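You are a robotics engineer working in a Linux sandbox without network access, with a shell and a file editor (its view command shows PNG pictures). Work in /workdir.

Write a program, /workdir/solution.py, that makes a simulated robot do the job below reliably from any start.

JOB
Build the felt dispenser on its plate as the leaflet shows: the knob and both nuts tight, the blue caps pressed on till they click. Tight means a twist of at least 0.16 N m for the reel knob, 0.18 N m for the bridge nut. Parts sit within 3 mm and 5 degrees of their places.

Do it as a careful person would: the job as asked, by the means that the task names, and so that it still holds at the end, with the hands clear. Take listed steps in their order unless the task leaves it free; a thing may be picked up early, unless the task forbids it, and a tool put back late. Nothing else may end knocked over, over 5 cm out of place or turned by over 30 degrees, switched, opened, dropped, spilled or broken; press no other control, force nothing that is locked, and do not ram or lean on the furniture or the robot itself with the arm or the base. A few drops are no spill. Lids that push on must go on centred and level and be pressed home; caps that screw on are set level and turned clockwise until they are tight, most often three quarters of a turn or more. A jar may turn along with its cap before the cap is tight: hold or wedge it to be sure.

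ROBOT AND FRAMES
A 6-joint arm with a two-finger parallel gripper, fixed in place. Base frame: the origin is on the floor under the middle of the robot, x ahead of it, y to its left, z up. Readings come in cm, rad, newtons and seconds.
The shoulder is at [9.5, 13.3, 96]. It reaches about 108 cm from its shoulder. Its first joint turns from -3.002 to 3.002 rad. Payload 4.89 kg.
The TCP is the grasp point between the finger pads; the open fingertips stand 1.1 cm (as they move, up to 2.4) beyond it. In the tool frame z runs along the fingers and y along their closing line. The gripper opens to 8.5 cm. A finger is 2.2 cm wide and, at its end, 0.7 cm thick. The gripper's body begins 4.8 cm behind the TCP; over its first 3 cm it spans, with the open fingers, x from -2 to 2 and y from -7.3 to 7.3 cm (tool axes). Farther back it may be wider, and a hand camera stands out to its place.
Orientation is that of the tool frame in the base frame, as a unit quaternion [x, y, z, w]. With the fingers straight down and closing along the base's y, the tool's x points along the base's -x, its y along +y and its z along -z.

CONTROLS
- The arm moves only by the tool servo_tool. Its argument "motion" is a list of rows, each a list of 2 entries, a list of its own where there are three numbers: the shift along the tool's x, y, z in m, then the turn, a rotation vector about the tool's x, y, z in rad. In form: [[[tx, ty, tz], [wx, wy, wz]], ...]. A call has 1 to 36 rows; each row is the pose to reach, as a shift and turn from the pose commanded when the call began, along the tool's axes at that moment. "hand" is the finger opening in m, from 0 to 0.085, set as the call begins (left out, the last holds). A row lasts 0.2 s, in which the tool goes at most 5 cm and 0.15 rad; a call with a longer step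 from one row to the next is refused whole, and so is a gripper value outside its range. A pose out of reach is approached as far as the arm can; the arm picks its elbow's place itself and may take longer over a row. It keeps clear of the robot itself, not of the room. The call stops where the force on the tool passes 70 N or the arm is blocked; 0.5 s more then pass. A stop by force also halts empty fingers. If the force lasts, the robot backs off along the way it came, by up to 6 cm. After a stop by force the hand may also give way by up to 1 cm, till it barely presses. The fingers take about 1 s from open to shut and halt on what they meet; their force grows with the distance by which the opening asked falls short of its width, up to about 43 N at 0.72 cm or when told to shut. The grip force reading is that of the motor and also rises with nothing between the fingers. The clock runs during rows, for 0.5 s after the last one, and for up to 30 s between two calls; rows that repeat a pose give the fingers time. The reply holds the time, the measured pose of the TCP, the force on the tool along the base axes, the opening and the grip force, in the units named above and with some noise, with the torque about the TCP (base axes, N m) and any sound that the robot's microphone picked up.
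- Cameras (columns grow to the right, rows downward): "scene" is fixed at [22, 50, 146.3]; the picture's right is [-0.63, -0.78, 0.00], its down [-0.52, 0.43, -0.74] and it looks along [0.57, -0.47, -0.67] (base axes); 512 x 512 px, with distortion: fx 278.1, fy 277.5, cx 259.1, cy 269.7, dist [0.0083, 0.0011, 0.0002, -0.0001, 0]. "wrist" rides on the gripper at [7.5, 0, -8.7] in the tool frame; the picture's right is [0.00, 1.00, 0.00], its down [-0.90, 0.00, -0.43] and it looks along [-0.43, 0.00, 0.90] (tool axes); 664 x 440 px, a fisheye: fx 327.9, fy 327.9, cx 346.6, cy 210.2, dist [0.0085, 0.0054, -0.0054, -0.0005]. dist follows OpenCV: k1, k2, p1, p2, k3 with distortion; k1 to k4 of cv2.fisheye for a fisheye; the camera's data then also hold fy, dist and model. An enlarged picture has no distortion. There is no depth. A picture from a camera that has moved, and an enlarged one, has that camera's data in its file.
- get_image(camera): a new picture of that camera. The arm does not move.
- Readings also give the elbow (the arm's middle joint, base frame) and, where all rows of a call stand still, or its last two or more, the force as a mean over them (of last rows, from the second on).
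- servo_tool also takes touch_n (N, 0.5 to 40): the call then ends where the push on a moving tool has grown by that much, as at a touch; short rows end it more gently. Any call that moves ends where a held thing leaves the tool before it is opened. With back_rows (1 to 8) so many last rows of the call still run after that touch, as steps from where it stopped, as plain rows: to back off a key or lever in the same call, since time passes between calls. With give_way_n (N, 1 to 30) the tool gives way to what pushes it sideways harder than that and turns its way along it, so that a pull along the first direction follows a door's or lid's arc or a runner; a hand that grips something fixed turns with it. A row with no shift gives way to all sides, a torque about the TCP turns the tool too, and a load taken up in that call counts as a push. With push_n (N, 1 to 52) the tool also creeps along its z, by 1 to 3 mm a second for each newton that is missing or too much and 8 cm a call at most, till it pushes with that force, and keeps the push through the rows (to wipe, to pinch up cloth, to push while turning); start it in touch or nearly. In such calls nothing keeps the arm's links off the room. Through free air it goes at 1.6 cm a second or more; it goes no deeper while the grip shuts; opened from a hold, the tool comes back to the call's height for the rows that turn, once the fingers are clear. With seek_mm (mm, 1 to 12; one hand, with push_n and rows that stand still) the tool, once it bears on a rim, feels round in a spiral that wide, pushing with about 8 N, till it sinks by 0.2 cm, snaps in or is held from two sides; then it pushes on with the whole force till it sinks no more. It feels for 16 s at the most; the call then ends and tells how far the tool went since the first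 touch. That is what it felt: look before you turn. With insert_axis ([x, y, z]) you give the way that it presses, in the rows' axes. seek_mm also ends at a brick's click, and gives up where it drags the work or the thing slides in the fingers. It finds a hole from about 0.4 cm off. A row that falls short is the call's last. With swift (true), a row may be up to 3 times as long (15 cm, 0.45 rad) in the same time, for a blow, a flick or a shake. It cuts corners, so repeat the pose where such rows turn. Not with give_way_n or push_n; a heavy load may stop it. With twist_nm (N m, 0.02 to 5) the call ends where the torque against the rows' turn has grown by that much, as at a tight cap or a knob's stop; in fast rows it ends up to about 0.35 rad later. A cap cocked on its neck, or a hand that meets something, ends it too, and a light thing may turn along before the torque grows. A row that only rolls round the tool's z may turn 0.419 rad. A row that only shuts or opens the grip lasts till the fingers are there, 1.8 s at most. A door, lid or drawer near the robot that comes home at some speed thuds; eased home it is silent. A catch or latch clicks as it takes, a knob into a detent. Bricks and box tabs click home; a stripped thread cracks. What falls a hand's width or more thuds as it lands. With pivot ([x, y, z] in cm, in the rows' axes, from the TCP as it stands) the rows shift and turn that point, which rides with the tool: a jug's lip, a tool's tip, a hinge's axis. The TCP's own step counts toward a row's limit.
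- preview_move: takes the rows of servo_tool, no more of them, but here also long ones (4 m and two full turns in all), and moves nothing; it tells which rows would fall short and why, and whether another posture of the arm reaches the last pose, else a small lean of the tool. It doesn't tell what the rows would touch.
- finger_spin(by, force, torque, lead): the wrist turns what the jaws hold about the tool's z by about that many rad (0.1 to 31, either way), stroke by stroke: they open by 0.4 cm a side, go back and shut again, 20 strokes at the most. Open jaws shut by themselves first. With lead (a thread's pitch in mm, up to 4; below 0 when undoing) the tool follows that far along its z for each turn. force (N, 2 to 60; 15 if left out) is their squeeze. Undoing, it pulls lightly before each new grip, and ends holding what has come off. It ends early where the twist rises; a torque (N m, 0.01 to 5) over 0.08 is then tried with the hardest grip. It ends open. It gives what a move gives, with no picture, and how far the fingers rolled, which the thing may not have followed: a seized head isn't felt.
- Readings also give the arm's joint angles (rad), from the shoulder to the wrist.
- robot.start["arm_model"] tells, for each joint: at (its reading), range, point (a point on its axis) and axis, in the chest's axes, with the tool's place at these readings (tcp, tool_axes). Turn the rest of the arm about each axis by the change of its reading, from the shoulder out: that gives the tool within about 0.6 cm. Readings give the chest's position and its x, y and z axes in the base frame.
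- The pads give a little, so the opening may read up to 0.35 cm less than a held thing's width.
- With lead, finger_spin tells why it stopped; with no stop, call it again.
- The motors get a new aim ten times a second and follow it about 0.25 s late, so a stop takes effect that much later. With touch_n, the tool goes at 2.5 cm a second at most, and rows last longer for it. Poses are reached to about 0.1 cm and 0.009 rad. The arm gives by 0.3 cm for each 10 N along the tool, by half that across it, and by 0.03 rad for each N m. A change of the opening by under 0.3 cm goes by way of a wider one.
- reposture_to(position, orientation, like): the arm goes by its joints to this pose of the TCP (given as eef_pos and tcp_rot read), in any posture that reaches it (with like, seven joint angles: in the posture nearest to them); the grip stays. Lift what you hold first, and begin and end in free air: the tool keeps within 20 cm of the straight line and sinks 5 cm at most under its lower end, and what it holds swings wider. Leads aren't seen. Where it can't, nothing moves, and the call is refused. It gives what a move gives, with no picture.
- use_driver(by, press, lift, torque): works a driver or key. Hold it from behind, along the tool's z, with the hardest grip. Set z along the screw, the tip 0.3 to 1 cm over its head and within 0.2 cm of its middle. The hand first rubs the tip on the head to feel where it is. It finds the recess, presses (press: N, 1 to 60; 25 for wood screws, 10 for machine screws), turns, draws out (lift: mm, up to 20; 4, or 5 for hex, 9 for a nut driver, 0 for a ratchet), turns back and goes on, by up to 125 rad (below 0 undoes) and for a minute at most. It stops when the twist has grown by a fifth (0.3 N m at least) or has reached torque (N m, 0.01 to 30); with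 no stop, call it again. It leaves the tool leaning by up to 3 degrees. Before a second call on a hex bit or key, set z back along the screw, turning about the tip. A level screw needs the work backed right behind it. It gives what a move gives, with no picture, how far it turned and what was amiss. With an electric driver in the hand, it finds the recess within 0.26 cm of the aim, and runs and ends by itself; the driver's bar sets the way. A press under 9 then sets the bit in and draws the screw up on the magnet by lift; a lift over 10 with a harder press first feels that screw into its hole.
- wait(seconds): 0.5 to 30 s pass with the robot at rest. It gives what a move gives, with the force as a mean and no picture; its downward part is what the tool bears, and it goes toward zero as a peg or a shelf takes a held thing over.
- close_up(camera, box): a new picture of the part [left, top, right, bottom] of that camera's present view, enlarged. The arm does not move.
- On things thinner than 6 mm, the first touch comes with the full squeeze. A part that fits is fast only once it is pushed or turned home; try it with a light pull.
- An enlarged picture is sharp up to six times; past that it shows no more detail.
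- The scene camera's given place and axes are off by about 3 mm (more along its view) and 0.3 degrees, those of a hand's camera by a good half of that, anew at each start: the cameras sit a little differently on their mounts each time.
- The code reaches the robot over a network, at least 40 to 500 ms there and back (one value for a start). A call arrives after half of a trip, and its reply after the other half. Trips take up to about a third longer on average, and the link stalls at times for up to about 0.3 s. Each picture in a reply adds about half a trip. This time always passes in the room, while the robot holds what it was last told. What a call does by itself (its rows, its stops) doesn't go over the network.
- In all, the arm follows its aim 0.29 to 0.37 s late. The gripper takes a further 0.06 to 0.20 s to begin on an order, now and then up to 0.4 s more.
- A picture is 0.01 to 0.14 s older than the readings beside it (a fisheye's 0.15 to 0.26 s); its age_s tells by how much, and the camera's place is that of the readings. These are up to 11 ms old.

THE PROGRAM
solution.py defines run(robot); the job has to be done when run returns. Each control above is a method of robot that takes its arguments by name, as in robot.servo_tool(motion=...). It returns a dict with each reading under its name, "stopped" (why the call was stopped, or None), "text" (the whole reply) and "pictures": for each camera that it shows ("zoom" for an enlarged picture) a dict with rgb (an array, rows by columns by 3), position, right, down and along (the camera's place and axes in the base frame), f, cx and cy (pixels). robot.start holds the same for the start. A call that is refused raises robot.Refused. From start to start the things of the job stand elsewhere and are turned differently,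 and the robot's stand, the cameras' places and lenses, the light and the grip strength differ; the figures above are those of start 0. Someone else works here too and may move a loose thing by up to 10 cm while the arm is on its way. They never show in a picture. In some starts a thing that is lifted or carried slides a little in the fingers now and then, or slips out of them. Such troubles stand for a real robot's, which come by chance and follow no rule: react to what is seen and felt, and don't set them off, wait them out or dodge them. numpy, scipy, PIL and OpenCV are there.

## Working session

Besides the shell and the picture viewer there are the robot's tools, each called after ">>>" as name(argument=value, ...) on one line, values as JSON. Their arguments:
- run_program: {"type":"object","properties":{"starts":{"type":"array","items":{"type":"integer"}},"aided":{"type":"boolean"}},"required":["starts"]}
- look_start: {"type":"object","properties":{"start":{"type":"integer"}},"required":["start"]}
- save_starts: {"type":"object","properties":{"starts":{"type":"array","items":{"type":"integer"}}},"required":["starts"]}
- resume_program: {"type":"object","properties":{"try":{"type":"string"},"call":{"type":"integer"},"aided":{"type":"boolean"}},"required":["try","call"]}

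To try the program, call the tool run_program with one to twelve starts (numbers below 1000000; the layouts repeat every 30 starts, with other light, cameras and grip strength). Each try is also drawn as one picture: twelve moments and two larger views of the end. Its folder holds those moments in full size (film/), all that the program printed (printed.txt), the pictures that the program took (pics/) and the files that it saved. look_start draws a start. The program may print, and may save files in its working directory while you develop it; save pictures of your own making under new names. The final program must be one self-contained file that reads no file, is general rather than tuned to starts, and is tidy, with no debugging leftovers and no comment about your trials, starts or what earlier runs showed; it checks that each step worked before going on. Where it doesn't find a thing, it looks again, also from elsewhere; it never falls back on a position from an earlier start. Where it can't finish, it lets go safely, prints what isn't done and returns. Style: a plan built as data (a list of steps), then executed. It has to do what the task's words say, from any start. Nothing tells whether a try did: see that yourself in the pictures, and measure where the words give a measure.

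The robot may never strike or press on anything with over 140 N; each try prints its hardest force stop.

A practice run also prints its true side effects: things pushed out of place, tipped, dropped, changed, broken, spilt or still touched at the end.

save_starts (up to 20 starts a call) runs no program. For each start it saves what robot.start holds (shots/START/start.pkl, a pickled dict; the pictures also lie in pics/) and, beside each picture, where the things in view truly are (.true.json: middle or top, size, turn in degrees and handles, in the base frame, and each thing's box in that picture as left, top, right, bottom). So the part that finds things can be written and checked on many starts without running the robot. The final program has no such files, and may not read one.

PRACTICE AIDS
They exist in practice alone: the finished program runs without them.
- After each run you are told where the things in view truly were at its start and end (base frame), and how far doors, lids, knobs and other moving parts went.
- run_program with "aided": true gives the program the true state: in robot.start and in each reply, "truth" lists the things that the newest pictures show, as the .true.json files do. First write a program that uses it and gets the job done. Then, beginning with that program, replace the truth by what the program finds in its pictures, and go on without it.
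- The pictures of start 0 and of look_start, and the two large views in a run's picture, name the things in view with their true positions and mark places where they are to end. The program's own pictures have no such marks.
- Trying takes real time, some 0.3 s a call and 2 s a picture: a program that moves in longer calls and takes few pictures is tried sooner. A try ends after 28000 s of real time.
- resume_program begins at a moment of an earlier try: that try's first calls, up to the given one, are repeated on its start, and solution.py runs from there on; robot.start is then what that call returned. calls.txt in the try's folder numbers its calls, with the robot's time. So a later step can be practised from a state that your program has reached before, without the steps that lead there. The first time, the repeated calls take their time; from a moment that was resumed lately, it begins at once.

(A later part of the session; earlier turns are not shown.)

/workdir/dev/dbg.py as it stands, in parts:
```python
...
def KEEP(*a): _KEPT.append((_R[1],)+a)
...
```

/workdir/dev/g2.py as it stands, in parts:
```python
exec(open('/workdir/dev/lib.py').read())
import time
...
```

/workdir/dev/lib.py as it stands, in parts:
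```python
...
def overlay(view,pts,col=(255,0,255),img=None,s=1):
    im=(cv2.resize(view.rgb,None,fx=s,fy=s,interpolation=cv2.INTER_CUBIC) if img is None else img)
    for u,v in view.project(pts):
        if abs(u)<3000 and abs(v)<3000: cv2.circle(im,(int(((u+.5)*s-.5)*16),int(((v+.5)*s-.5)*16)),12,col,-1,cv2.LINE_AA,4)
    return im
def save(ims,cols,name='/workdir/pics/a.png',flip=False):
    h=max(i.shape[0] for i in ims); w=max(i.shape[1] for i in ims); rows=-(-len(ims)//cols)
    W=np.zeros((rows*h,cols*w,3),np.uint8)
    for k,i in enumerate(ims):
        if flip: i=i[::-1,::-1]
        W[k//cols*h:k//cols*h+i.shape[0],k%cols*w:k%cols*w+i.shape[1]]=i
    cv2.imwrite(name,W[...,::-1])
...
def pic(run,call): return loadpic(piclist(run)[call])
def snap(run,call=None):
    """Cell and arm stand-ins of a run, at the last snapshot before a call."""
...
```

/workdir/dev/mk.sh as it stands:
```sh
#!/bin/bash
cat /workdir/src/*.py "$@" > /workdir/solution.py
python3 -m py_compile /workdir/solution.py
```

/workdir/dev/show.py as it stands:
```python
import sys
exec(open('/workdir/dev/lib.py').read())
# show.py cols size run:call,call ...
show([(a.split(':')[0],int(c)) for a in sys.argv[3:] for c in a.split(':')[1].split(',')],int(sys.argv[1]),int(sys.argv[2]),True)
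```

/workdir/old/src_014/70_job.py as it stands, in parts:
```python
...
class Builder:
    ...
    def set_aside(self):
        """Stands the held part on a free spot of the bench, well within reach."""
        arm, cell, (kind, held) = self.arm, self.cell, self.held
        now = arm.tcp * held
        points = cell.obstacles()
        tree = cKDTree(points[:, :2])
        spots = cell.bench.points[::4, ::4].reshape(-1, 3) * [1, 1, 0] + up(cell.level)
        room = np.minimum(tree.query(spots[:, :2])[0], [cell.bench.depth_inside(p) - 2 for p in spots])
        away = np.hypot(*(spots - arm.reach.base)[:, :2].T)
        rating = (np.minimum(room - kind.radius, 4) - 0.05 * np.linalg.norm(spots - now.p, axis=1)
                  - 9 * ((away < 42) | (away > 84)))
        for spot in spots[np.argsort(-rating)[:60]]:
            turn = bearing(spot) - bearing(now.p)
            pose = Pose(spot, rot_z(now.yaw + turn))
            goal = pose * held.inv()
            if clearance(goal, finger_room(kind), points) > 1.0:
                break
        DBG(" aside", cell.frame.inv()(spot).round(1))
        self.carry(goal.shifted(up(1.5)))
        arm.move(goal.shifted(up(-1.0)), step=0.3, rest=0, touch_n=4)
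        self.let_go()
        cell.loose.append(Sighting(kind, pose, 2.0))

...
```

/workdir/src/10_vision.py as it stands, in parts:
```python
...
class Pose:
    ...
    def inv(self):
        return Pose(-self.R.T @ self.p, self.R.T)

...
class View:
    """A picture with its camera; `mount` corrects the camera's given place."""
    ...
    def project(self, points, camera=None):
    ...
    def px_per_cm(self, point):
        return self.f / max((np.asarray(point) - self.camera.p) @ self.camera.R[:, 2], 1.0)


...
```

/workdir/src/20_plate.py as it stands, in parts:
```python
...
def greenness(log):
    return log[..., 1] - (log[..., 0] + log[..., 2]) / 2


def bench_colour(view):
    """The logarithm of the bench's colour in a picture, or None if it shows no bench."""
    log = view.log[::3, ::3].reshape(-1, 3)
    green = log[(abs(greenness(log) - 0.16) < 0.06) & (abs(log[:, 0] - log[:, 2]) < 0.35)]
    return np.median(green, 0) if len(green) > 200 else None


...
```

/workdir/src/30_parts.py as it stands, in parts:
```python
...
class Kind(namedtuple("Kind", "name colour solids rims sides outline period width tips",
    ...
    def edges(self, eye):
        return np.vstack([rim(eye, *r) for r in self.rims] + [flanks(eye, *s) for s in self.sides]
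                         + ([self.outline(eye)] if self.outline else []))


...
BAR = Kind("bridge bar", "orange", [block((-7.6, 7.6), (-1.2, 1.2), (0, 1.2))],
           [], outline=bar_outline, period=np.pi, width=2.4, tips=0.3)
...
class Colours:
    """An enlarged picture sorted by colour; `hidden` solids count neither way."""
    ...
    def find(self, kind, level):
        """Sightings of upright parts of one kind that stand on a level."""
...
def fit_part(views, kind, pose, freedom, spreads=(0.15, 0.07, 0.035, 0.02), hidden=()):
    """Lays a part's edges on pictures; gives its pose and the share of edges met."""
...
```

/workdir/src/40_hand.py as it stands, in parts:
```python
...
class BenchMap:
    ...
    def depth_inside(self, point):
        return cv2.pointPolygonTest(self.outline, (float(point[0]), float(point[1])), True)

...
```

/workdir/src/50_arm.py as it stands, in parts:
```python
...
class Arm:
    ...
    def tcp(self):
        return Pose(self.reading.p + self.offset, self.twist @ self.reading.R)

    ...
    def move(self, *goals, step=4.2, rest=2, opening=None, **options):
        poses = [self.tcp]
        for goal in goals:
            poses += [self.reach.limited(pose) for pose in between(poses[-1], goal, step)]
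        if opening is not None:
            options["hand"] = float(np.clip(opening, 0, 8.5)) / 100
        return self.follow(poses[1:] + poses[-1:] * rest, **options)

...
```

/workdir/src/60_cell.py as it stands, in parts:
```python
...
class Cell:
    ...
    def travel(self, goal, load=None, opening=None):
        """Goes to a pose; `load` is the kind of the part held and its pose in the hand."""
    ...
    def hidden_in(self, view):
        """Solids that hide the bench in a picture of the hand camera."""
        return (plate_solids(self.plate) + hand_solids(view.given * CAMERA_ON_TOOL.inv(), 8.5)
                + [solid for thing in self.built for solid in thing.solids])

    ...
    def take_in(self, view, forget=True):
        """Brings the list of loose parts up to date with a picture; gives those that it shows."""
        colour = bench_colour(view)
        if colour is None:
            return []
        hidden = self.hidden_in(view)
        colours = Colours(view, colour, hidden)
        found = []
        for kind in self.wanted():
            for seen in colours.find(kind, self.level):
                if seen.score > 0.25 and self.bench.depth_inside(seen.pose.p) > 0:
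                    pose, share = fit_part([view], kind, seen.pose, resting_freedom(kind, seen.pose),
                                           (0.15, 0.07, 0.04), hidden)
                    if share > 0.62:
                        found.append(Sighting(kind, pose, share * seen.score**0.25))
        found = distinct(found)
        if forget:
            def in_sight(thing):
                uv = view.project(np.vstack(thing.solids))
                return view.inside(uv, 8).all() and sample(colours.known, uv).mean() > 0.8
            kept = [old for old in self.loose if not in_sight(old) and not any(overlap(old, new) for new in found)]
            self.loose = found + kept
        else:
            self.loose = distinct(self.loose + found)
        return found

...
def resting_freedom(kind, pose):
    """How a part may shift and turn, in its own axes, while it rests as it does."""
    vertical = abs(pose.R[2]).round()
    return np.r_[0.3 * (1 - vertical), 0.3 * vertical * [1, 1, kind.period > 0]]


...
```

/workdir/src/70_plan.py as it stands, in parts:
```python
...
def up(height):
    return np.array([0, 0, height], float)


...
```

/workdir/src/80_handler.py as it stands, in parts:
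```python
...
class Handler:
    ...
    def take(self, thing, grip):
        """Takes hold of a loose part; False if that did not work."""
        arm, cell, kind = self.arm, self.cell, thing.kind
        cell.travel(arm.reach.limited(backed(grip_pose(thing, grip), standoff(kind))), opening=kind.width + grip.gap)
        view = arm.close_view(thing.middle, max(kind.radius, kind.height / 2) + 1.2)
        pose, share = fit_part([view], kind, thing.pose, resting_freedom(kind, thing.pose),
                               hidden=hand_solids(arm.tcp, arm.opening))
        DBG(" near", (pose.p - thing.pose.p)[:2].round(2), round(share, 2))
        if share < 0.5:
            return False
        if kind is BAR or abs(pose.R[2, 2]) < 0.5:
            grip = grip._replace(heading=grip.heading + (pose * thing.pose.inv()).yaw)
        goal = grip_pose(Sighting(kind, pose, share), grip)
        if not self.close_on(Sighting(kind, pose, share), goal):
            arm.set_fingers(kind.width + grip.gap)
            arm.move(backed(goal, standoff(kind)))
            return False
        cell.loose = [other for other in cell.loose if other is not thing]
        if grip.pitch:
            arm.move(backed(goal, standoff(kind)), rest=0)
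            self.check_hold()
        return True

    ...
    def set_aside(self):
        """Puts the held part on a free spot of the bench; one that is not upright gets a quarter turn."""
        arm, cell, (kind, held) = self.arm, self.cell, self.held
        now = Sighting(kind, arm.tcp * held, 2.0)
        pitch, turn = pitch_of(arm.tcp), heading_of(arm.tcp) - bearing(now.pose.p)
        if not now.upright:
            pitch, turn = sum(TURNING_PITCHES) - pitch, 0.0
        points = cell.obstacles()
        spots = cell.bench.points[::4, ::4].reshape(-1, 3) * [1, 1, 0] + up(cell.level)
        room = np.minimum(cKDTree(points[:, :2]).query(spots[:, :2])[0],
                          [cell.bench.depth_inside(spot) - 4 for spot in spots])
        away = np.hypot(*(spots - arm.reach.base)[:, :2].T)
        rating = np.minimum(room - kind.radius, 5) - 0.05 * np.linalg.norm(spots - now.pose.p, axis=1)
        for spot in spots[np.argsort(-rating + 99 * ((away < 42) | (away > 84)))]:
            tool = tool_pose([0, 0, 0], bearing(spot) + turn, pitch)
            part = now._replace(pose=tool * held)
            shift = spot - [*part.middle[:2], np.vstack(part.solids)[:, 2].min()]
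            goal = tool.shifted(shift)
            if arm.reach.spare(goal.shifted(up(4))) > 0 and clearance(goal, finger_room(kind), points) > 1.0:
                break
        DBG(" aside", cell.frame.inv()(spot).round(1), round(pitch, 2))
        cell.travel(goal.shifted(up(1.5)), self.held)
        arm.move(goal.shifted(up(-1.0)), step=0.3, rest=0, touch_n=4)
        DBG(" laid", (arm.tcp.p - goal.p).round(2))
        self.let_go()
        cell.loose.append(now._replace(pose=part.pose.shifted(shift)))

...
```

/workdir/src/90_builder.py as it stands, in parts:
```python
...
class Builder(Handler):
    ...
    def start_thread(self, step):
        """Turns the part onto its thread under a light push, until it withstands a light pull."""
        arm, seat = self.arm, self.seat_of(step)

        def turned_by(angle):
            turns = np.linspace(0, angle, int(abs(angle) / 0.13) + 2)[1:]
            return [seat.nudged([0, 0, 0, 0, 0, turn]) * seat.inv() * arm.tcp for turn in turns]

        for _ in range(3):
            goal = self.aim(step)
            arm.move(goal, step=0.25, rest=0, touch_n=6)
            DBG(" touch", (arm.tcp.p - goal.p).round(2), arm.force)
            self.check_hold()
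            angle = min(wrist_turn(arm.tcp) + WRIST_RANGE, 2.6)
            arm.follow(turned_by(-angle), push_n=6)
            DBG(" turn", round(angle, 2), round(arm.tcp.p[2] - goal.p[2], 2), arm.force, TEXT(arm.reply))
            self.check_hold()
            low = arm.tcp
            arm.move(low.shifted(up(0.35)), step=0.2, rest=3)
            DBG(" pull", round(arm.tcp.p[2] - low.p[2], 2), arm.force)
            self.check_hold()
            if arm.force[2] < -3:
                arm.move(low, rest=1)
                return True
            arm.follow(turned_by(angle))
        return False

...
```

>>> run_program(starts=[15,16,17,18,19,20,21,22])

```text
start 15: the program ran to its end; ended at 1770 s after 560 calls; force stops 0; side effects: none; picture: runs/017_start15/film.png
truly, at the start (base frame, cm): ratchet wheel middle [60.3, 20.4, 75.0], turned -150.0 degrees; pawl middle [71.8, 31.3, 75.4], turned -139.0 degrees; reel flange middle [95.7, 33.8, 75.3], turned -114.0 degrees; reel flange middle [82.2, 40.5, 75.3], turned 4.0 degrees; felt reel middle [70.1, 41.7, 75.1], turned -49.0 degrees; guide roller middle [81.4, -25.6, 75.5], turned -123.0 degrees; spacer middle [80.5, -16.4, 76.5], turned 93.0 degrees; guide roller middle [58.4, -0.3, 75.5], turned 97.0 degrees; spacer middle [66.7, -53.4, 76.5], turned -1.0 degrees; knurled roller middle [64.1, -22.7, 75.5], turned -85.0 degrees; pinch roller middle [62.8, -27.7, 75.5], turned 103.0 degrees; bridge bar middle [56.3, -33.9, 74.6], turned -4.0 degrees; reel knob middle [80.7, 15.9, 75.5], turned 20.0 degrees; axle cap middle [74.9, -44.6, 74.8], turned 57.0 degrees; bridge nut middle [79.7, -6.6, 75.0], turned -61.0 degrees; axle cap middle [85.2, -15.4, 74.8], turned -34.0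 degrees
truly, at the end (base frame, cm): pawl middle [64.9, 4.8, 78.4], turned 72.0 degrees; reel flange middle [69.0, 8.5, 80.3], turned -130.0 degrees; reel flange middle [69.0, 8.6, 82.8], turned -13.0 degrees; guide roller middle [74.0, 0.5, 80.4], turned -153.0 degrees; spacer middle [62.8, -5.5, 79.5], turned 103.0 degrees; guide roller middle [67.0, -11.7, 80.4], turned 106.0 degrees; spacer middle [75.2, -5.4, 79.5], turned 44.0 degrees; knurled roller middle [70.6, -5.5, 80.4], turned -66.0 degrees; pinch roller middle [67.3, -5.5, 80.4], turned 158.0 degrees; bridge bar middle [69.0, -5.5, 82.6], turned 90.0 degrees; reel knob middle [69.0, 8.5, 85.6], turned -72.0 degrees; axle cap middle [74.0, 0.5, 82.8], turned 68.0 degrees; bridge nut middle [75.2, -5.5, 84.2], turned -96.0 degrees; axle cap middle [67.0, -11.8, 82.8], turned -20.0 degrees; bridge nut middle [62.8, -5.5, 84.2], turned 176.0 degrees; leaflet middle [102.1, 0.7, 87.3], turned -81.0 degrees
The felt dispenser is built.

start 16: the program ran to its end; ended at 525 s after 247 calls; force stops 0; side effects: none; picture: runs/017_start16/film.png
truly, at the start (base frame, cm): ratchet wheel middle [79.2, 26.5, 75.0], turned 88.0 degrees; pawl middle [54.7, 17.7, 75.4], turned -140.0 degrees; reel flange middle [67.7, 24.2, 75.3], turned -57.0 degrees; reel flange middle [77.7, 42.9, 75.3], turned -84.0 degrees; felt reel middle [90.0, 38.2, 75.1], turned 98.0 degrees; guide roller middle [64.4, -36.1, 75.5], turned -6.0 degrees; spacer middle [81.1, 7.7, 76.5], turned -56.0 degrees; guide roller middle [80.8, -4.6, 75.5], turned -83.0 degrees; spacer middle [80.4, -21.5, 76.5], turned -23.0 degrees; knurled roller middle [58.6, 1.1, 75.5], turned 132.0 degrees; pinch roller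 middle [81.4, -49.4, 75.5], turned -159.0 degrees; bridge bar middle [87.4, -32.6, 74.6], turned 107.0 degrees; reel knob middle [57.2, 33.0, 75.5], turned 15.0 degrees; axle cap middle [72.5, -45.6, 74.8], turned -18.0 degrees; bridge nut middle [75.2, -37.7, 75.0], turned 34.0 degrees; axle cap middle [56.5, -40.4, 74.8], turned 124.0 degrees
truly, at the end (base frame, cm): ratchet wheel middle [69.0, 8.5, 78.0], turned 68.0 degrees; pawl middle [64.8, 4.7, 78.4], turned 72.0 degrees; reel flange middle [69.0, 8.5, 82.8], turned -72.0 degrees; reel flange middle [69.0, 8.5, 80.3], turned -109.0 degrees; felt reel middle [69.1, 8.5, 80.4], turned 78.0 degrees; guide roller middle [64.4, -36.1, 75.5], turned -6.0 degrees; spacer middle [81.1, 7.7, 76.5], turned -56.0 degrees; guide roller middle [80.8, -4.6, 75.5], turned -83.0 degrees; spacer middle [80.4, -21.5, 76.5], turned -23.0 degrees; knurled roller middle [58.6, 1.1, 75.5], turned 132.0 degrees; pinch roller middle [81.4, -49.4, 75.5], turned -159.0 degrees; bridge bar middle [87.4, -32.6, 74.6], turned 107.0 degrees; reel knob middle [69.0, 8.5, 86.4], turned 0.0 degrees; axle cap middle [72.5, -45.6, 74.8], turned -18.0 degrees; bridge nut middle [75.2, -37.7, 75.0], turned 34.0 degrees; axle cap middle [56.5, -40.4, 74.8], turned 124.0 degrees
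Stopped: the reel knob could not be put in its place. Not done: reel knob (panel 7), pinch roller (panel 8), knurled roller (panel 8), spacer (panel 9), spacer (panel 9), bridge bar (panel 10), bridge nut (panel 11), bridge nut (panel 11), guide roller (panel 12), guide roller (panel 12), axle cap (panel 13), axle cap (panel 13)

start 17: the program ran to its end; ended at 1112 s after 324 calls; force stops 0; side effects: none; picture: runs/017_start17/film.png
truly, at the start (base frame, cm): ratchet wheel middle [85.4, 39.6, 75.0], turned 171.0 degrees; pawl middle [62.4, 53.7, 75.4], turned 132.0 degrees; reel flange middle [67.1, 36.3, 75.3], turned -23.0 degrees; reel flange middle [53.9, 35.3, 75.3], turned 93.0 degrees; felt reel middle [77.6, 55.2, 75.1], turned 69.0 degrees; guide roller middle [49.2, 15.8, 75.5], turned -100.0 degrees; spacer middle [80.2, 19.3, 76.5], turned -54.0 degrees; guide roller middle [52.7, -32.5, 75.5], turned -153.0 degrees; spacer middle [75.6, 8.6, 76.5], turned 94.0 degrees; knurled roller middle [70.7, -26.9, 75.5], turned 32.0 degrees; pinch roller middle [58.3, -27.4, 75.5], turned -159.0 degrees; bridge bar middle [58.4, -14.3, 74.6], turned -42.0 degrees; reel knob middle [57.0, 44.0, 75.5], turned -137.0 degrees; axle cap middle [82.1, -18.4, 74.8], turned -24.0 degrees; bridge nut middle [77.8, -29.8, 75.0], turned -153.0 degrees; axle cap middle [55.4, -38.4, 74.8], turned 152.0 degrees
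truly, at the end (base frame, cm): pawl middle [59.8, 14.7, 78.4], turned 72.0 degrees; reel flange middle [64.0, 18.5, 80.3], turned -58.0 degrees; reel flange middle [64.0, 18.5, 82.8], turned 53.0 degrees; guide roller middle [62.0, -1.8, 80.4], turned -125.0 degrees; spacer middle [57.8, 4.6, 79.5], turned -75.0 degrees; guide roller middle [69.0, 10.5, 80.4], turned -168.0 degrees; spacer middle [70.2, 4.5, 79.5], turned 89.0 degrees; knurled roller middle [65.7, 4.6, 80.4], turned 53.0 degrees; pinch roller middle [62.3, 4.5, 80.4], turned -134.0 degrees; bridge bar middle [64.0, 4.5, 82.6], turned -90.0 degrees; reel knob middle [64.0, 18.5, 85.6], turned -177.0 degrees; axle cap middle [69.0, 10.5, 82.8], turned -10.0 degrees; bridge nut middle [57.8, 4.5, 84.2], turned -166.0 degrees; axle cap middle [62.0, -1.8, 82.8], turned -177.0 degrees; bridge nut middle [70.2, 4.5, 84.2], turned -169.0 degrees; leaflet middle [99.0, 6.3, 87.3], turned -95.0 degrees
The felt dispenser is built.

start 18: the program ran to its end; ended at 1130 s after 312 calls; force stops 0; side effects: none; picture: runs/017_start18/film.png
truly, at the start (base frame, cm): ratchet wheel middle [50.4, 32.3, 75.0], turned -65.0 degrees; pawl middle [44.0, 28.8, 75.4], turned 89.0 degrees; reel flange middle [62.3, 30.9, 75.3], turned -76.0 degrees; reel flange middle [78.7, 38.2, 75.3], turned -15.0 degrees; felt reel middle [74.4, 26.5, 75.1], turned -23.0 degrees; guide roller middle [45.5, 19.3, 75.5], turned -161.0 degrees; spacer middle [44.2, -1.3, 76.5], turned 135.0 degrees; guide roller middle [73.5, -20.6, 75.5], turned 17.0 degrees; spacer middle [70.7, -14.0, 76.5], turned -26.0 degrees; knurled roller middle [47.4, 12.9, 75.5], turned 67.0 degrees; pinch roller middle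 [75.2, -3.8, 75.5], turned 89.0 degrees; bridge bar middle [46.8, -21.3, 74.6], turned -16.0 degrees; reel knob middle [49.0, 42.8, 75.5], turned -159.0 degrees; axle cap middle [75.5, -14.2, 74.8], turned -31.0 degrees; bridge nut middle [70.4, 11.0, 75.0], turned -140.0 degrees; axle cap middle [47.7, -7.1, 74.8], turned -149.0 degrees
truly, at the end (base frame, cm): pawl middle [54.8, 14.8, 78.4], turned 72.0 degrees; reel flange middle [59.0, 18.5, 82.8], turned -96.0 degrees; reel flange middle [58.9, 18.5, 80.3], turned -40.0 degrees; guide roller middle [64.0, 10.5, 80.4], turned 129.0 degrees; spacer middle [52.8, 4.5, 79.5], turned 140.0 degrees; guide roller middle [57.0, -1.8, 80.4], turned 37.0 degrees; spacer middle [65.2, 4.6, 79.5], turned -16.0 degrees; knurled roller middle [60.6, 4.5, 80.4], turned 53.0 degrees; pinch roller middle [57.3, 4.5, 80.4], turned 94.0 degrees; bridge bar middle [59.0, 4.5, 82.6], turned 90.0 degrees; reel knob middle [59.0, 18.5, 85.6], turned -171.0 degrees; axle cap middle [57.0, -1.8, 82.8], turned -16.0 degrees; bridge nut middle [52.8, 4.5, 84.2], turned 172.0 degrees; axle cap middle [64.0, 10.5, 82.8], turned -179.0 degrees; bridge nut middle [65.2, 4.5, 84.2], turned -87.0 degrees; leaflet middle [89.9, 10.0, 87.3], turned -90.0 degrees
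The felt dispenser is built.

start 19: the program ran to its end; ended at 1175 s after 331 calls; force stops 0; side effects: none; picture: runs/017_start19/film.png
truly, at the start (base frame, cm): ratchet wheel middle [68.1, 46.4, 75.0], turned -122.0 degrees; pawl middle [55.8, 37.7, 75.4], turned -47.0 degrees; reel flange middle [65.3, 27.2, 75.3], turned -132.0 degrees; reel flange middle [47.4, 27.0, 75.3], turned -153.0 degrees; felt reel middle [70.6, -2.0, 75.1], turned -9.0 degrees; guide roller middle [41.7, 4.1, 75.5], turned -138.0 degrees; spacer middle [39.8, -34.2, 76.5], turned 44.0 degrees; guide roller middle [63.9, -24.0, 75.5], turned 49.0 degrees; spacer middle [41.1, -16.2, 76.5], turned -28.0 degrees; knurled roller middle [39.4, 14.8, 75.5], turned 95.0 degrees; pinch roller middle [42.9, -3.1, 75.5], turned 42.0 degrees; bridge bar middle [67.0, -14.3, 74.6], turned 115.0 degrees; reel knob middle [55.0, 51.7, 75.5], turned -108.0 degrees; axle cap middle [51.7, -37.8, 74.8], turned -22.0 degrees; bridge nut middle [48.5, -43.0, 75.0], turned -80.0 degrees; axle cap middle [47.6, -18.8, 74.8], turned 47.0 degrees
truly, at the end (base frame, cm): pawl middle [49.8, 9.7, 78.4], turned 73.0 degrees; reel flange middle [54.0, 13.5, 80.3], turned -151.0 degrees; reel flange middle [54.0, 13.5, 82.8], turned -178.0 degrees; guide roller middle [52.0, -6.8, 80.4], turned -171.0 degrees; spacer middle [47.8, -0.4, 79.5], turned 88.0 degrees; guide roller middle [59.0, 5.5, 80.4], turned 24.0 degrees; spacer middle [60.2, -0.5, 79.5], turned -4.0 degrees; knurled roller middle [55.6, -0.5, 80.4], turned 75.0 degrees; pinch roller middle [52.3, -0.5, 80.4], turned 67.0 degrees; bridge bar middle [54.0, -0.4, 82.6], turned 90.0 degrees; reel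 knob middle [54.0, 13.5, 85.6], turned -172.0 degrees; axle cap middle [59.0, 5.5, 82.8], turned 18.0 degrees; bridge nut middle [47.8, -0.5, 84.2], turned -60.0 degrees; axle cap middle [52.0, -6.8, 82.8], turned 72.0 degrees; bridge nut middle [60.2, -0.5, 84.2], turned -3.0 degrees; leaflet middle [88.2, 2.0, 87.3], turned -94.0 degrees
The felt dispenser is built.

start 20: the program ran to its end; ended at 1186 s after 385 calls; force stops 0; side effects: none; picture: runs/017_start20/film.png
truly, at the start (base frame, cm): ratchet wheel middle [73.7, 17.5, 75.0], turned -93.0 degrees; pawl middle [49.6, 34.1, 75.4], turned 107.0 degrees; reel flange middle [63.3, 24.2, 75.3], turned 98.0 degrees; reel flange middle [61.3, 38.7, 75.3], turned 70.0 degrees; felt reel middle [73.1, 41.9, 75.1], turned -102.0 degrees; guide roller middle [53.8, -19.3, 75.5], turned -16.0 degrees; spacer middle [42.8, -23.9, 76.5], turned 47.0 degrees; guide roller middle [62.9, -17.6, 75.5], turned -153.0 degrees; spacer middle [56.5, -37.5, 76.5], turned -100.0 degrees; knurled roller middle [72.2, 0.5, 75.5], turned 133.0 degrees; pinch roller middle [48.7, -40.1, 75.5], turned 103.0 degrees; bridge bar middle [80.5, -21.9, 74.6], turned -66.0 degrees; reel knob middle [53.9, 23.7, 75.5], turned -149.0 degrees; axle cap middle [66.2, -42.2, 74.8], turned 162.0 degrees; bridge nut middle [63.8, -36.5, 75.0], turned -72.0 degrees; axle cap middle [71.6, -41.4, 74.8], turned 120.0 degrees
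truly, at the end (base frame, cm): pawl middle [54.9, 4.8, 78.4], turned 72.0 degrees; reel flange middle [59.0, 8.5, 80.3], turned 79.0 degrees; reel flange middle [59.0, 8.5, 82.8], turned 35.0 degrees; guide roller middle [57.0, -11.8, 80.4], turned -16.0 degrees; spacer middle [52.8, -5.5, 79.5], turned 72.0 degrees; guide roller middle [64.0, 0.5, 80.4], turned -117.0 degrees; spacer middle [65.2, -5.5, 79.5], turned -66.0 degrees; knurled roller middle [60.7, -5.5, 80.4], turned 132.0 degrees; pinch roller middle [57.4, -5.5, 80.4], turned 144.0 degrees; bridge bar middle [59.0, -5.5, 82.6], turned -90.0 degrees; reel knob middle [59.0, 8.5, 85.6], turned 166.0 degrees; axle cap middle [64.0, 0.5, 82.8], turned -169.0 degrees; bridge nut middle [52.8, -5.5, 84.2], turned -76.0 degrees; axle cap middle [57.0, -11.8, 82.8], turned 145.0 degrees; bridge nut middle [65.2, -5.5, 84.2], turned 37.0 degrees; leaflet middle [90.4, 11.7, 87.3], turned -91.0 degrees
The felt dispenser is built.

start 21: the program ran to its end; ended at 593 s after 241 calls; force stops 0; side effects: none; picture: runs/017_start21/film.png
truly, at the start (base frame, cm): ratchet wheel middle [60.4, 17.9, 75.0], turned 23.0 degrees; pawl middle [88.8, 27.6, 75.4], turned 86.0 degrees; reel flange middle [79.0, 20.3, 75.3], turned -74.0 degrees; reel flange middle [67.3, 42.4, 75.3], turned -73.0 degrees; felt reel middle [83.5, -1.2, 75.1], turned -16.0 degrees; guide roller middle [72.4, -28.6, 75.5], turned 95.0 degrees; spacer middle [56.1, 0.3, 76.5], turned -118.0 degrees; guide roller middle [57.8, -24.4, 75.5], turned -94.0 degrees; spacer middle [62.1, -37.3, 76.5], turned 142.0 degrees; knurled roller middle [66.9, -33.1, 75.5], turned -109.0 degrees; pinch roller middle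 [74.2, -36.8, 75.5], turned 52.0 degrees; bridge bar middle [93.5, -36.5, 74.6], turned -131.0 degrees; reel knob middle [86.0, 10.8, 75.5], turned -40.0 degrees; axle cap middle [78.4, -29.2, 74.8], turned -91.0 degrees; bridge nut middle [64.6, -27.4, 75.0], turned -147.0 degrees; axle cap middle [55.0, -46.5, 74.8], turned 157.0 degrees
truly, at the end (base frame, cm): pawl middle [64.8, -0.3, 78.4], turned 73.0 degrees; reel flange middle [69.0, 3.5, 80.3], turned -84.0 degrees; reel flange middle [69.0, 3.5, 82.8], turned -98.0 degrees; felt reel middle [69.1, 3.5, 80.4], turned -15.0 degrees; guide roller middle [72.4, -28.6, 75.5], turned 95.0 degrees; spacer middle [62.9, -10.5, 79.5], turned -118.0 degrees; guide roller middle [57.8, -24.4, 75.5], turned -94.0 degrees; spacer middle [75.3, -10.5, 79.5], turned 172.0 degrees; knurled roller middle [70.7, -10.4, 80.4], turned -89.0 degrees; pinch roller middle [67.3, -10.5, 80.4], turned 76.0 degrees; bridge bar middle [76.4, -43.9, 74.6], turned -140.0 degrees; reel knob middle [69.0, 3.5, 85.6], turned -56.0 degrees; axle cap middle [78.4, -29.2, 74.8], turned -91.0 degrees; bridge nut middle [64.6, -27.4, 75.0], turned -147.0 degrees; axle cap middle [55.0, -46.5, 74.8], turned 157.0 degrees; bridge nut middle [56.2, -9.9, 75.0], turned -164.0 degrees
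Stopped: no bridge bar was found. Not done: bridge bar (panel 10), bridge nut (panel 11), bridge nut (panel 11), guide roller (panel 12), guide roller (panel 12), axle cap (panel 13), axle cap (panel 13)

start 22: the program ran to its end; ended at 926 s after 341 calls; force stops 0; side effects: none; picture: runs/017_start22/film.png
truly, at the start (base frame, cm): ratchet wheel middle [59.5, 21.1, 75.0], turned 117.0 degrees; pawl middle [58.4, -3.7, 75.4], turned -92.0 degrees; reel flange middle [58.0, 39.4, 75.3], turned -166.0 degrees; reel flange middle [85.4, 42.5, 75.3], turned -144.0 degrees; felt reel middle [75.5, 23.7, 75.1], turned -1.0 degrees; guide roller middle [76.2, -52.3, 75.5], turned -4.0 degrees; spacer middle [89.0, -11.3, 76.5], turned -73.0 degrees; guide roller middle [80.6, -21.5, 75.5], turned -65.0 degrees; spacer middle [75.4, -18.2, 76.5], turned -160.0 degrees; knurled roller middle [55.5, -45.1, 75.5], turned -39.0 degrees; pinch roller middle [58.3, -18.2, 75.5], turned 112.0 degrees; bridge bar middle [85.6, -42.9, 74.6], turned 119.0 degrees; reel knob middle [74.5, 31.6, 75.5], turned 123.0 degrees; axle cap middle [85.9, -19.6, 74.8], turned 24.0 degrees; bridge nut middle [81.3, -7.0, 75.0], turned -178.0 degrees; axle cap middle [69.8, -24.0, 74.8], turned -146.0 degrees
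truly, at the end (base frame, cm): ratchet wheel middle [69.0, 8.5, 78.0], turned 99.0 degrees; pawl middle [64.8, 4.7, 78.4], turned 72.0 degrees; reel flange middle [69.0, 8.6, 80.3], turned 154.0 degrees; reel flange middle [69.0, 8.5, 82.8], turned -169.0 degrees; felt reel middle [69.0, 8.6, 80.4], turned -15.0 degrees; guide roller middle [76.2, -52.3, 75.5], turned -4.0 degrees; spacer middle [75.2, -5.5, 79.5], turned -73.0 degrees; guide roller middle [80.6, -21.5, 75.5], turned -65.0 degrees; spacer middle [62.8, -5.5, 79.5], turned -150.0 degrees; knurled roller middle [70.6, -5.5, 80.4], turned 1.0 degrees; pinch roller middle [67.4, -5.5, 80.4], turned 112.0 degrees; bridge bar middle [69.0, -5.4, 82.6], turned 90.0 degrees; reel knob middle [69.0, 8.5, 85.6], turned 123.0 degrees; axle cap middle [85.9, -19.6, 74.8], turned 24.0 degrees; bridge nut middle [81.3, -7.0, 75.0], turned -178.0 degrees; axle cap middle [69.8, -24.0, 74.8], turned -146.0 degrees
Stopped: the bridge nut could not be put in its place. Not done: bridge nut (panel 11), bridge nut (panel 11), guide roller (panel 12), guide roller (panel 12), axle cap (panel 13), axle cap (panel 13)
```

```bash
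cd /workdir && grep -E " (touch|turn|pull|spin|done|check) " runs/017_start16/dbg.txt | sed -n 11,40p | cut -c1-220; echo; grep -A22 "step 11" runs/017_start22/dbg.txt | cut -c1-200; echo; tail -22 runs/017_start21/dbg.txt | cut -c1-200
```

```text
[129 222s]  touch [0.01 0.02 0.75] [ 0.5 -3.7 -0.5]
[130 227s]  turn 2.6 0.69 [-3.4 -3.6  6.7] 
[131 229s]  pull 0.0 [ 0.4 -5.9 -2.8]
[133 235s]  touch [0.01 0.01 0.74] [ 0.2 -4.7 -0.2]
[134 240s]  turn 2.6 0.71 [-3.3 -7.5  4.3] 
[135 242s]  pull 0.0 [-1.7 -8.  -2.6]
[137 248s]  touch [0.02 0.01 0.75] [-1.  -4.6  0.2]
[138 253s]  turn 2.6 0.71 [-3.4 -7.6  7.7] 
[139 254s]  pull 0.0 [-1.7 -7.7 -2.2]
[140 259s]  done False
[144 264s]  check [-0.    0.04  0.79] 29.5 0.7
[146 267s]  check [0.03 0.02 0.8 ] 29.5 0.75
[152 278s]  touch [0.02 0.01 0.8 ] [ 0.6 -0.5 -0.7]
[153 283s]  turn 2.6 0.74 [-4.  -1.8  4.8] 
[154 285s]  pull 0.0 [-1.8 -1.4  0.9]
[156 291s]  touch [ 0.05 -0.01  0.79] [-0.1  0.1  0.2]
[157 296s]  turn 2.6 0.73 [-0.7 -0.7  5.2] 
[158 298s]  pull 0.0 [ 0.6  0.9 -2. ]
[160 305s]  touch [ 0.02 -0.    0.79] [-0.5  0.7  0.5]
[161 310s]  turn 2.6 0.74 [-4.6 -0.9  4.2] 
[162 311s]  pull 0.01 [-0.6 -0.1  0.2]
[163 316s]  done False
[167 321s]  check [-0.01  0.04  0.81] 30.8 0.74
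[172 330s]  touch [0.02 0.02 0.81] [0.2 0.6 0.9]
[173 335s]  turn 2.6 0.75 [-1.  -0.2  4.6] 
[174 336s]  pull -0.01 [3.2 0.8 0.3]
[176 343s]  touch [0.01 0.01 0.82] [0.3 0.1 0.5]
[177 348s]  turn 2.6 0.77 [-1.5 -1.4  4.3] 
[178 350s]  pull 0.0 [ 0.   0.9 -3. ]
[180 357s]  touch [-0.    0.01  0.79] [-0.5 -0.4  1.1]

[218 596s] --- step 11
[220 599s] grip bridge nut [36.1  6.9] 0.6 [5.85 0.   0.   0.   1.2 ] 
[222 602s]  near [-0.01 -0.01] 0.76
[224 607s]  closed 2.58 31.1 [ 0.05 -0.01  3.03] [ 1.  -0.3  0.3]
[226 612s]    held [-0.01  0.02  0.01] [-0.2 -0.2  0. ] 0.93 2.58
[227 614s]  hover 0.04 [-0.03 -0.02 -0.05]
[228 616s]  touch [-0.01 -0.01  0.74] [-0.6  0.1  1.1]
[229 621s]  turn 2.6 0.7 [ 0.9 -0.7  6.8] 
[230 623s]  pull 0.0 [ 0.6 -3.6 -1.8]
[232 630s]  touch [-0.01 -0.    0.75] [ 2.3 -2.2  1.1]
[233 634s]  turn 2.6 0.69 [ 2.  -5.4  5.1] 
[234 636s]  pull 0.0 [ 5.  -5.5 -1.5]
[236 643s]  touch [-0.01 -0.    0.74] [ 0.6 -0.8  1.6]
[237 648s]  turn 2.6 0.68 [ 0.3 -2.1  6.5] 
[238 650s]  pull 0.01 [ 1.1 -2.3 -0.3]
[239 655s]  done False
[243 660s]  check [-0.    0.01  0.73] 0.0 0.78
[246 667s]  closed 2.59 30.7 [0.03 0.01 2.92] [0.9 2.3 0.1]
[247 668s]  touch [0.01 0.   0.73] [0.3 0.9 0.4]
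[248 673s]  turn 2.6 0.67 [0.4 1.2 5.1] 
[249 675s]  pull 0.0 [4.4 1.8 0. ]
[251 681s]  touch [0.01 0.   0.73] [0.7 0.6 0.6]
[252 686s]  turn 2.6 0.67 [4.2 1.3 4.7] 

[174 479s]  done True
[177 483s]  check [-0.01  0.1  -0.05] 0.0 0.73
[177 483s] --- step 9
[180 487s] grip spacer [ -5.9 -12.7] 0.6 [0.  0.  0.  0.  1.2] 
[182 490s]  near [-0.03  0.01] 0.76
[184 495s]  closed 1.78 36.9 [ 0.01 -0.04  5.34] [-0.5 -0.3 -0.1]
[186 499s]    held [-0.01  0.01  0.03] [-0.3 -0.   0. ] 0.76 1.78
[187 500s]  hover -0.03 [-0.05 -0.02  0.01]
[188 506s]  down [-0.    0.02 -0.02] [-2.7 -2.1  2.1] False
[188 506s]  done True
[191 509s]  check [-0.01  0.06 -0.06] 0.0 0.72
[191 509s] --- step 10
[194 514s] grip bridge bar [32.3 23.5] 0.3 [ 5.56  0.12 -1.5   0.    1.2 ] 
[196 517s]  near [-0.02  0.03] 0.88
[199 522s]  closed 2.38 36.3 [-1.35  0.04  2.94] [-0.8  0.6  0. ]
[200 524s]  aside [39.  6. -0.] 0.11
[202 530s]  laid [ 0.07  0.05 -0.12]
[206 535s] lost bridge bar
[218 554s] lost bridge bar
[230 574s] lost bridge bar
[240 591s] Unfinished no bridge bar was found
[241 593s] cpu 19 wall 550
```

```bash
cd /workdir && python3 dev/show.py 3 500 017_start21:194,206,218 && python3 dev/rep.py 017 | grep -v -E "\| (turn|pull) " | grep -v -E "done +False|knob \| (closed|check)" | cut -c1-200 | head -70
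```

```text
== 017_start15
   [63 127s] reel flange | grip  reel flange [-33.5  27.9] 0.3 [0.35 0.24 0.   0.   1.2 ]
   [69 138s] reel flange | aside  [-27.  14.  -0.] 0.24
   [71 144s] reel flange | laid  [ 0.03  0.02 -0.02]
   [96 194s] felt reel | ~  {} stopped in row 11: the held thing left the tool; the commanded pose is now the measured one
   [96 194s] felt reel | LOST  at [-26.2   1.5   8.3] 0.0 stopped in row 11: the held thing left the tool; the commanded pose is now the measured one
   [101 202s] felt reel | check  [-0.01  0.03 -0.1 ] 0.0 0.21
   [103 206s] felt reel | check  [-0.01  0.03 -0.1 ] 0.0 0.21
   [105 212s] felt reel | check  [-0.01  0.03 -0.1 ] 0.0 0.21
   [346 954s] bridge nut | grip  bridge nut [ 6.3 10.6] 0.35 [ 6.2  -0.12  0.    0.    1.2 ]
   [351 964s] bridge nut | aside  [ 7. 16. -0.] -0.12
   [353 968s] bridge nut | laid  [ 0.01 -0.12 -0.02]
   [390 1210s] bridge nut | grip  bridge nut [  6.1 -10.9] 0.26 [0.09 0.   0.   0.   0.7 ]
   [415 1274s] bridge nut | check  [-0.02  0.01  0.86] -0.0 0.83
   [435 1330s] bridge nut | check  [-0.01  0.03  0.87] -0.0 0.86
   [455 1386s] bridge nut | check  [0.01 0.02 0.83] -0.0 0.86
   [476 1442s] bridge nut | check  [-0.02  0.01  0.82] -0.0 0.88
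   [515 1684s] guide roller | grip  guide roller [ -0.7 -10.5] 0.44 [ 6.11  0.   -0.5   0.    1.2 ]
   [560 1770s] axle cap | cpu  21 wall 1331
== 017_start16
   [76 133s] felt reel | grip  felt reel [-38.   23.4] 0.35 [0.44 0.12 0.   0.   1.2 ]
   [82 143s] felt reel | aside  [-33.   16.   -0.1] 0.12
   [84 148s] felt reel | laid  [-0.02 -0.09  0.  ]
   [98 173s] felt reel | down  [0.17 0.05 2.21] [-0.3 -1.1  1.3] True
   [99 176s] felt reel | seek  [ 0.16 -0.03 -0.03] [-0.8 -0.2  0.6] stopped in row 10: it sank and bears again, or is held from two sides; the commanded pose is now the measured one | the tool went si
   [246 523s] reel knob | Unfinished  the reel knob could not be put in its place
   [247 525s] reel knob | cpu  13 wall 524
== 017_start17
   [248 812s] bridge nut | check  [-0.01 -0.04  0.76] -0.0 0.87
   [324 1112s] axle cap | cpu  17 wall 872
== 017_start18
   [312 1130s] axle cap | cpu  17 wall 871
== 017_start19
   [39 81s] ratchet wheel | held  [0.03 0.   0.57] [ 0.1  0.5 -0. ] 0.89 2.59
   [135 456s] pinch roller | grip  pinch roller [  8.1 -11.4] 0.4 [ 5.85  0.   -0.5   0.    1.2 ]
   [184 556s] spacer | near  [ 0.04 -0.04] 0.63
   [210 612s] bridge bar | down  [ 0.04 -0.07  1.13] [-1.2  0.5  1.6] True
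   [211 617s] bridge bar | seek  [-0.03  0.1  -0.08] [ 0.  -0.2  1.5] stopped in row 10: it sank and bears again, or is held from two sides; the commanded pose is now the measured one | the tool went 
   [331 1175s] axle cap | cpu  17 wall 968
== 017_start20
   [91 156s] felt reel | down  [0.05 0.13 2.15] [-0.1  0.4  0.4] True
   [92 164s] felt reel | seek  [-0.02 -0.11 -0.03] [-0.1  2.3  1.2] stopped in row 10: it sank and bears again, or is held from two sides; the commanded pose is now the measured one | the tool went si
   [251 625s] bridge bar | down  [-0.1  -0.04  1.16] [ 0.   0.1 -1.1] True
   [252 629s] bridge bar | seek  [-0.02 -0.   -0.09] [-0.2 -0.2  0.2] stopped in row 10: it sank and bears again, or is held from two sides; the commanded pose is now the measured one | the tool went 
   [348 1122s] guide roller | down  [ 0.16 -0.06  3.11] [-0.6 -1.3 -0.3] True
   [349 1128s] guide roller | seek  [-0.02  0.03  0.05] [-0.2 -0.5  0.8] stopped in row 10: it sank and bears again, or is held from two sides; the commanded pose is now the measured one | the tool we
   [385 1186s] axle cap | cpu  17 wall 945
== 017_start21
   [162 454s] knurled roller | check  [-0.02  0.   -0.03] -0.0 0.6
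   [194 514s] bridge bar | grip  bridge bar [32.3 23.5] 0.3 [ 5.56  0.12 -1.5   0.    1.2 ]
   [200 524s] bridge bar | aside  [39.  6. -0.] 0.11
   [202 530s] bridge bar | laid  [ 0.07  0.05 -0.12]
   [206 535s] bridge bar | lost  bridge bar
   [218 554s] bridge bar | lost  bridge bar
   [230 574s] bridge bar | lost  bridge bar
   [240 591s] bridge bar | Unfinished  no bridge bar was found
   [241 593s] bridge bar | cpu  19 wall 550
== 017_start22
   [48 89s] pawl | grip  pawl [ 1.5 -9.2] 0.35 [-0.04  0.12  0.    0.    1.2 ]
   [53 98s] pawl | aside  [-45.   2.  -0.] 0.12
   [55 106s] pawl | laid  [-0.03 -0.04  0.01]
   [243 660s] bridge nut | check  [-0.    0.01  0.73] 0.0 0.78
   [262 712s] bridge nut | check  [0.01 0.01 0.7 ] 0.0 0.76
   [282 765s] bridge nut | check  [0.03 0.03 0.72] 0.0 0.76
   [301 816s] bridge nut | check  [0.01 0.   0.71] 0.0 0.71
   [320 868s] bridge nut | check  [0.02 0.01 0.68] 0.0 0.78
   [340 923s] bridge nut | check  [0.03 0.   0.7 ] 0.0 0.77
   [340 923s] bridge nut | Unfinished  the bridge nut could not be put in its place
   [341 926s] bridge nut | cpu  16 wall 824
```

View /workdir/pics/a.png

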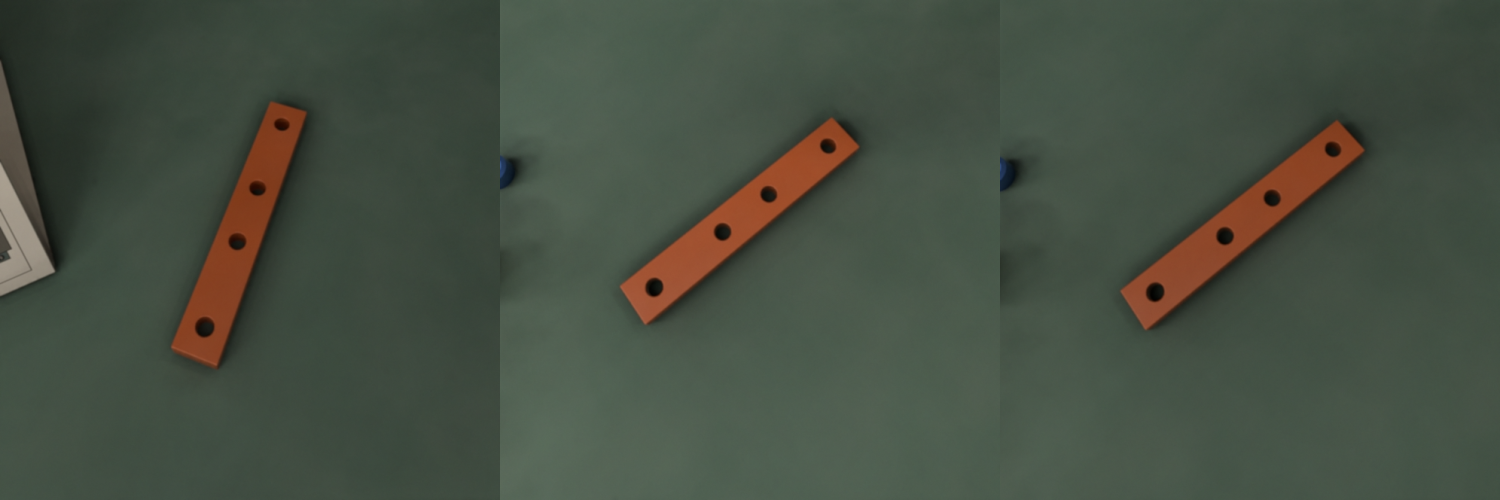

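```bash
cd /workdir && cat > dev/k5.py <<'EOF'
exec(open('/workdir/dev/lib.py').read())
b=snap('017_start21',206); cell=b.cell
for c in (194,206,218):
    v=View(pic('017_start21',c),b.arm.mount); col=bench_colour(v)
    C=Colours(v,col,cell.hidden_in(v))
    m=(C.log[...,0]-C.log[...,2])>0.4
    L=C.log[m]; f=np.c_[L.mean(1),greenness(L),L[:,0]-L[:,2]]
    print(c,np.percentile(f,[10,50,90],axis=0).round(2).tolist(),C['orange'][m].mean().round(2))
    for s in C.find(BAR,cell.level): print('  ',s.pose.p.round(1),round(s.score,2),fit_part([v],BAR,s.pose,resting_freedom(BAR,s.pose),(0.15,0.07,0.04))[1], cell.bench.depth_inside(s.pose.p))
EOF
python3 dev/k5.py; cat dev/col.py; grep -A3 "step 10" runs/017_start21/dbg.txt | head -3; grep loose runs/017_start21/dbg.txt
```

```text
194 [[-0.31, -0.23, 0.92], [-0.01, -0.21, 1.22], [0.07, -0.19, 1.31]] 0.94
   [ 93.5 -36.4  74. ] 0.84 0.7306182160313696 26.01155819542914
206 [[-0.33, -0.25, 0.85], [0.01, -0.23, 1.08], [0.1, -0.2, 1.21]] 0.94
   [ 76.5 -43.8  74. ] 0.85 0.5480976716615638 25.486719557946905
218 [[-0.32, -0.25, 0.86], [0.02, -0.23, 1.08], [0.11, -0.2, 1.21]] 0.94
   [ 76.4 -43.8  74. ] 0.86 0.5503938497257088 25.466678650914556
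import sys,json,collections,colorsys; sys.path.insert(0,'dev'); from lib import *
RR={'ratchet wheel':(1.9,.8),'reel flange':(2.8,.3),'felt reel':(2.1,2.2),'guide roller':(1.0,3),'spacer':(.62,5),'knurled roller':(.95,3),'pinch roller':(.95,3),'bridge bar':(.6,1.2),'reel knob':(1.05,2.9),'axle cap':(.3,1.7),'bridge nut':(.8,2),'pawl':(0,.8)}
D=collections.defaultdict(list)
def add(v,things,fisheye):
    b=bench_colour(v)
    for t in things:
        r,z=RR[t['name']]; c=np.array([*t['centre'][:2],74+z]); a=np.arange(8)*np.pi/4
        uv=v.project(c+np.c_[r*np.cos(a),r*np.sin(a),0*a])
        if not v.inside(uv,8).all() or (fisheye and uv[:,1].max()>245): continue
        if fisheye and t['name'] in('spacer','bridge nut','axle cap','pawl') and v.px_per_cm(c)<7: continue
        D[t['name']].append(np.median(sample(v.log,uv),0)-b)
    log=v.log[20:240:9,100:560:9].reshape(-1,3)-b; g=log[greenness(log)>-.07]; D['bench']+=list(g[::60])
for i in range(70):
    s=pickle.load(open(f'shots/{i}/start.pkl','rb')); add(View(s['pictures']['wrist']),json.load(open(f'shots/{i}/pics/000_wrist.true.json'))['things'],1)
for i in(0,1,2,3,5,13):
    th={}
    for c in('scene','wrist'):
        for t in json.load(open(f'shots/{i}/pics/000_{c}.true.json'))['things']: th[(t['name'],tuple(t['centre']))]=t
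    for p in pickle.load(open(f'runs/007_start{i}/log.pkl','rb'))['sur']: add(View(p),th.values(),0)
for k,d in D.items():
    d=np.array(d); f=np.c_[d.mean(1),greenness(d),d[:,0]-d[:,2]]
    print(f'{k:15s}',len(d),*[n+str(np.percentile(f[:,j],[1,10,50,90,99]).round(2).tolist()) for j,n in enumerate(('L','G','W'))])
[191 509s] --- step 10
[194 514s] grip bridge bar [32.3 23.5] 0.3 [ 5.56  0.12 -1.5   0.    1.2 ] 
[196 517s]  near [-0.02  0.03] 0.88
[30 43s] loose [('axle cap', 0.96), ('felt reel', 0.93), ('bridge bar', 0.91), ('knurled roller', 0.91), ('reel flange', 0.91), ('pinch roller', 0.9), ('reel knob', 0.86), ('guide roller', 0.84), ('reel flange', 0.83), ('ratchet wheel', 0.82), ('spacer', 0.8), ('guide roller', 0.79), ('axle cap', 0.78), ('pawl', 0.77), ('bridge nut', 0.74), ('bridge nut', 0.73), ('spacer', 0.69)]
```

```bash
cd /workdir && cat >> dev/k5.py <<'EOF'
ims=[]
for s in C.find(BAR,cell.level):
    for sp in ((0.15,0.07,0.04),(0.3,0.15,0.07,0.04),(0.3,0.15,0.1,0.07,0.04,0.04)):
        p,sh=fit_part([v],BAR,s.pose,resting_freedom(BAR,s.pose),sp); print(p.p.round(2),np.degrees([s.pose.yaw,p.yaw]).round(1),sh)
    p,sh=fit_part([v],BAR,s.pose,[.3,.3,.3,.03,.03,.3]); print(p.p.round(2),np.degrees([p.tilt,p.yaw]).round(1),sh)
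    p,sh=fit_part([v],BAR,s.pose,resting_freedom(BAR,s.pose),(0.15,0.07,0.04))
    e=BAR.edges(p.inv()(v.camera.p)); im=overlay(v,p(e[:,:3]),s=2); uv=v.project(p.p)*2; u,w=uv.astype(int); ims.append(im[w-300:w+300,u-400:u+400])
print(cell.level, v.rgb.shape, v.px_per_cm(p.p))
save(ims,1)
EOF
python3 dev/k5.py | tail -5
```

```text
[ 76.42 -43.79  73.96] [130.6 130.4] 0.5503938497257088
[ 76.41 -43.78  73.96] [130.6 130.4] 0.5351443838909679
[ 76.42 -43.79  73.96] [130.6 130.4] 0.5711828294649687
[ 76.37 -43.77  74.37] [  5.8 131.1] 0.7087380268298162
73.96322145350169 (664, 664, 3) 23.40476036274226
```

View /workdir/pics/a.png

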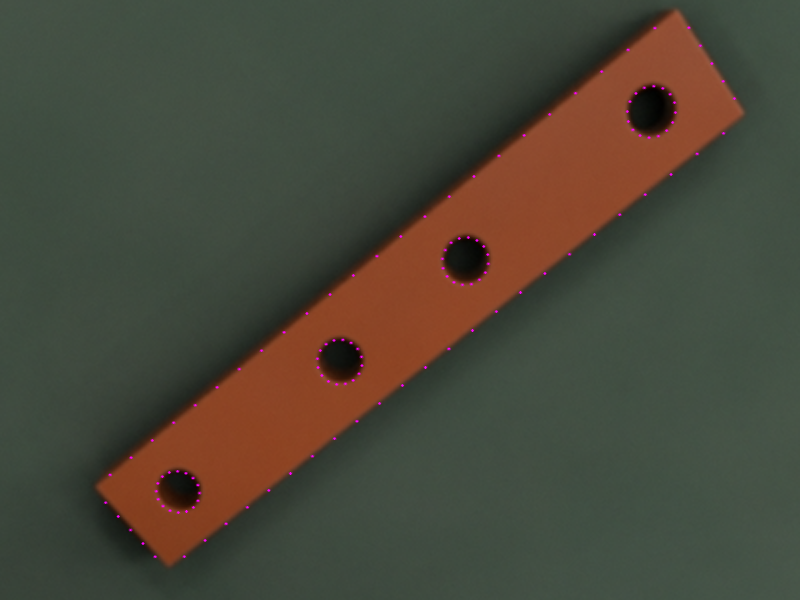

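```bash
cd /workdir && python3 - <<'EOF'
def sub(p,a,b):
    p='/workdir/src/'+p; s=open(p).read(); assert a in s,(p,a); open(p,'w').write(s.replace(a,b))
sub('90_builder.py','up(0.35)), step=0.2, rest=3)','up(0.55)), step=0.3, rest=2)')
sub('90_builder.py','''            if arm.force[2] < -3:
                arm.move(low, rest=1)
                return True''','''            if arm.tcp.p[2] - low.p[2] < 0.12:
                return True''')
sub('60_cell.py','if share > 0.62:','if share > (0.42 if seen.score > 0.6 else 0.62):')
sub('80_handler.py','if share < 0.5:\n            return False\n        if kind is BAR','if share < 0.4:\n            return False\n        if kind is BAR')
sub('80_handler.py','room - kind.radius, 5)','room - kind.radius, 4)')
EOF
dev/mk.sh dev/e2.py dev/dbg.py
```

```text
(no output)
```

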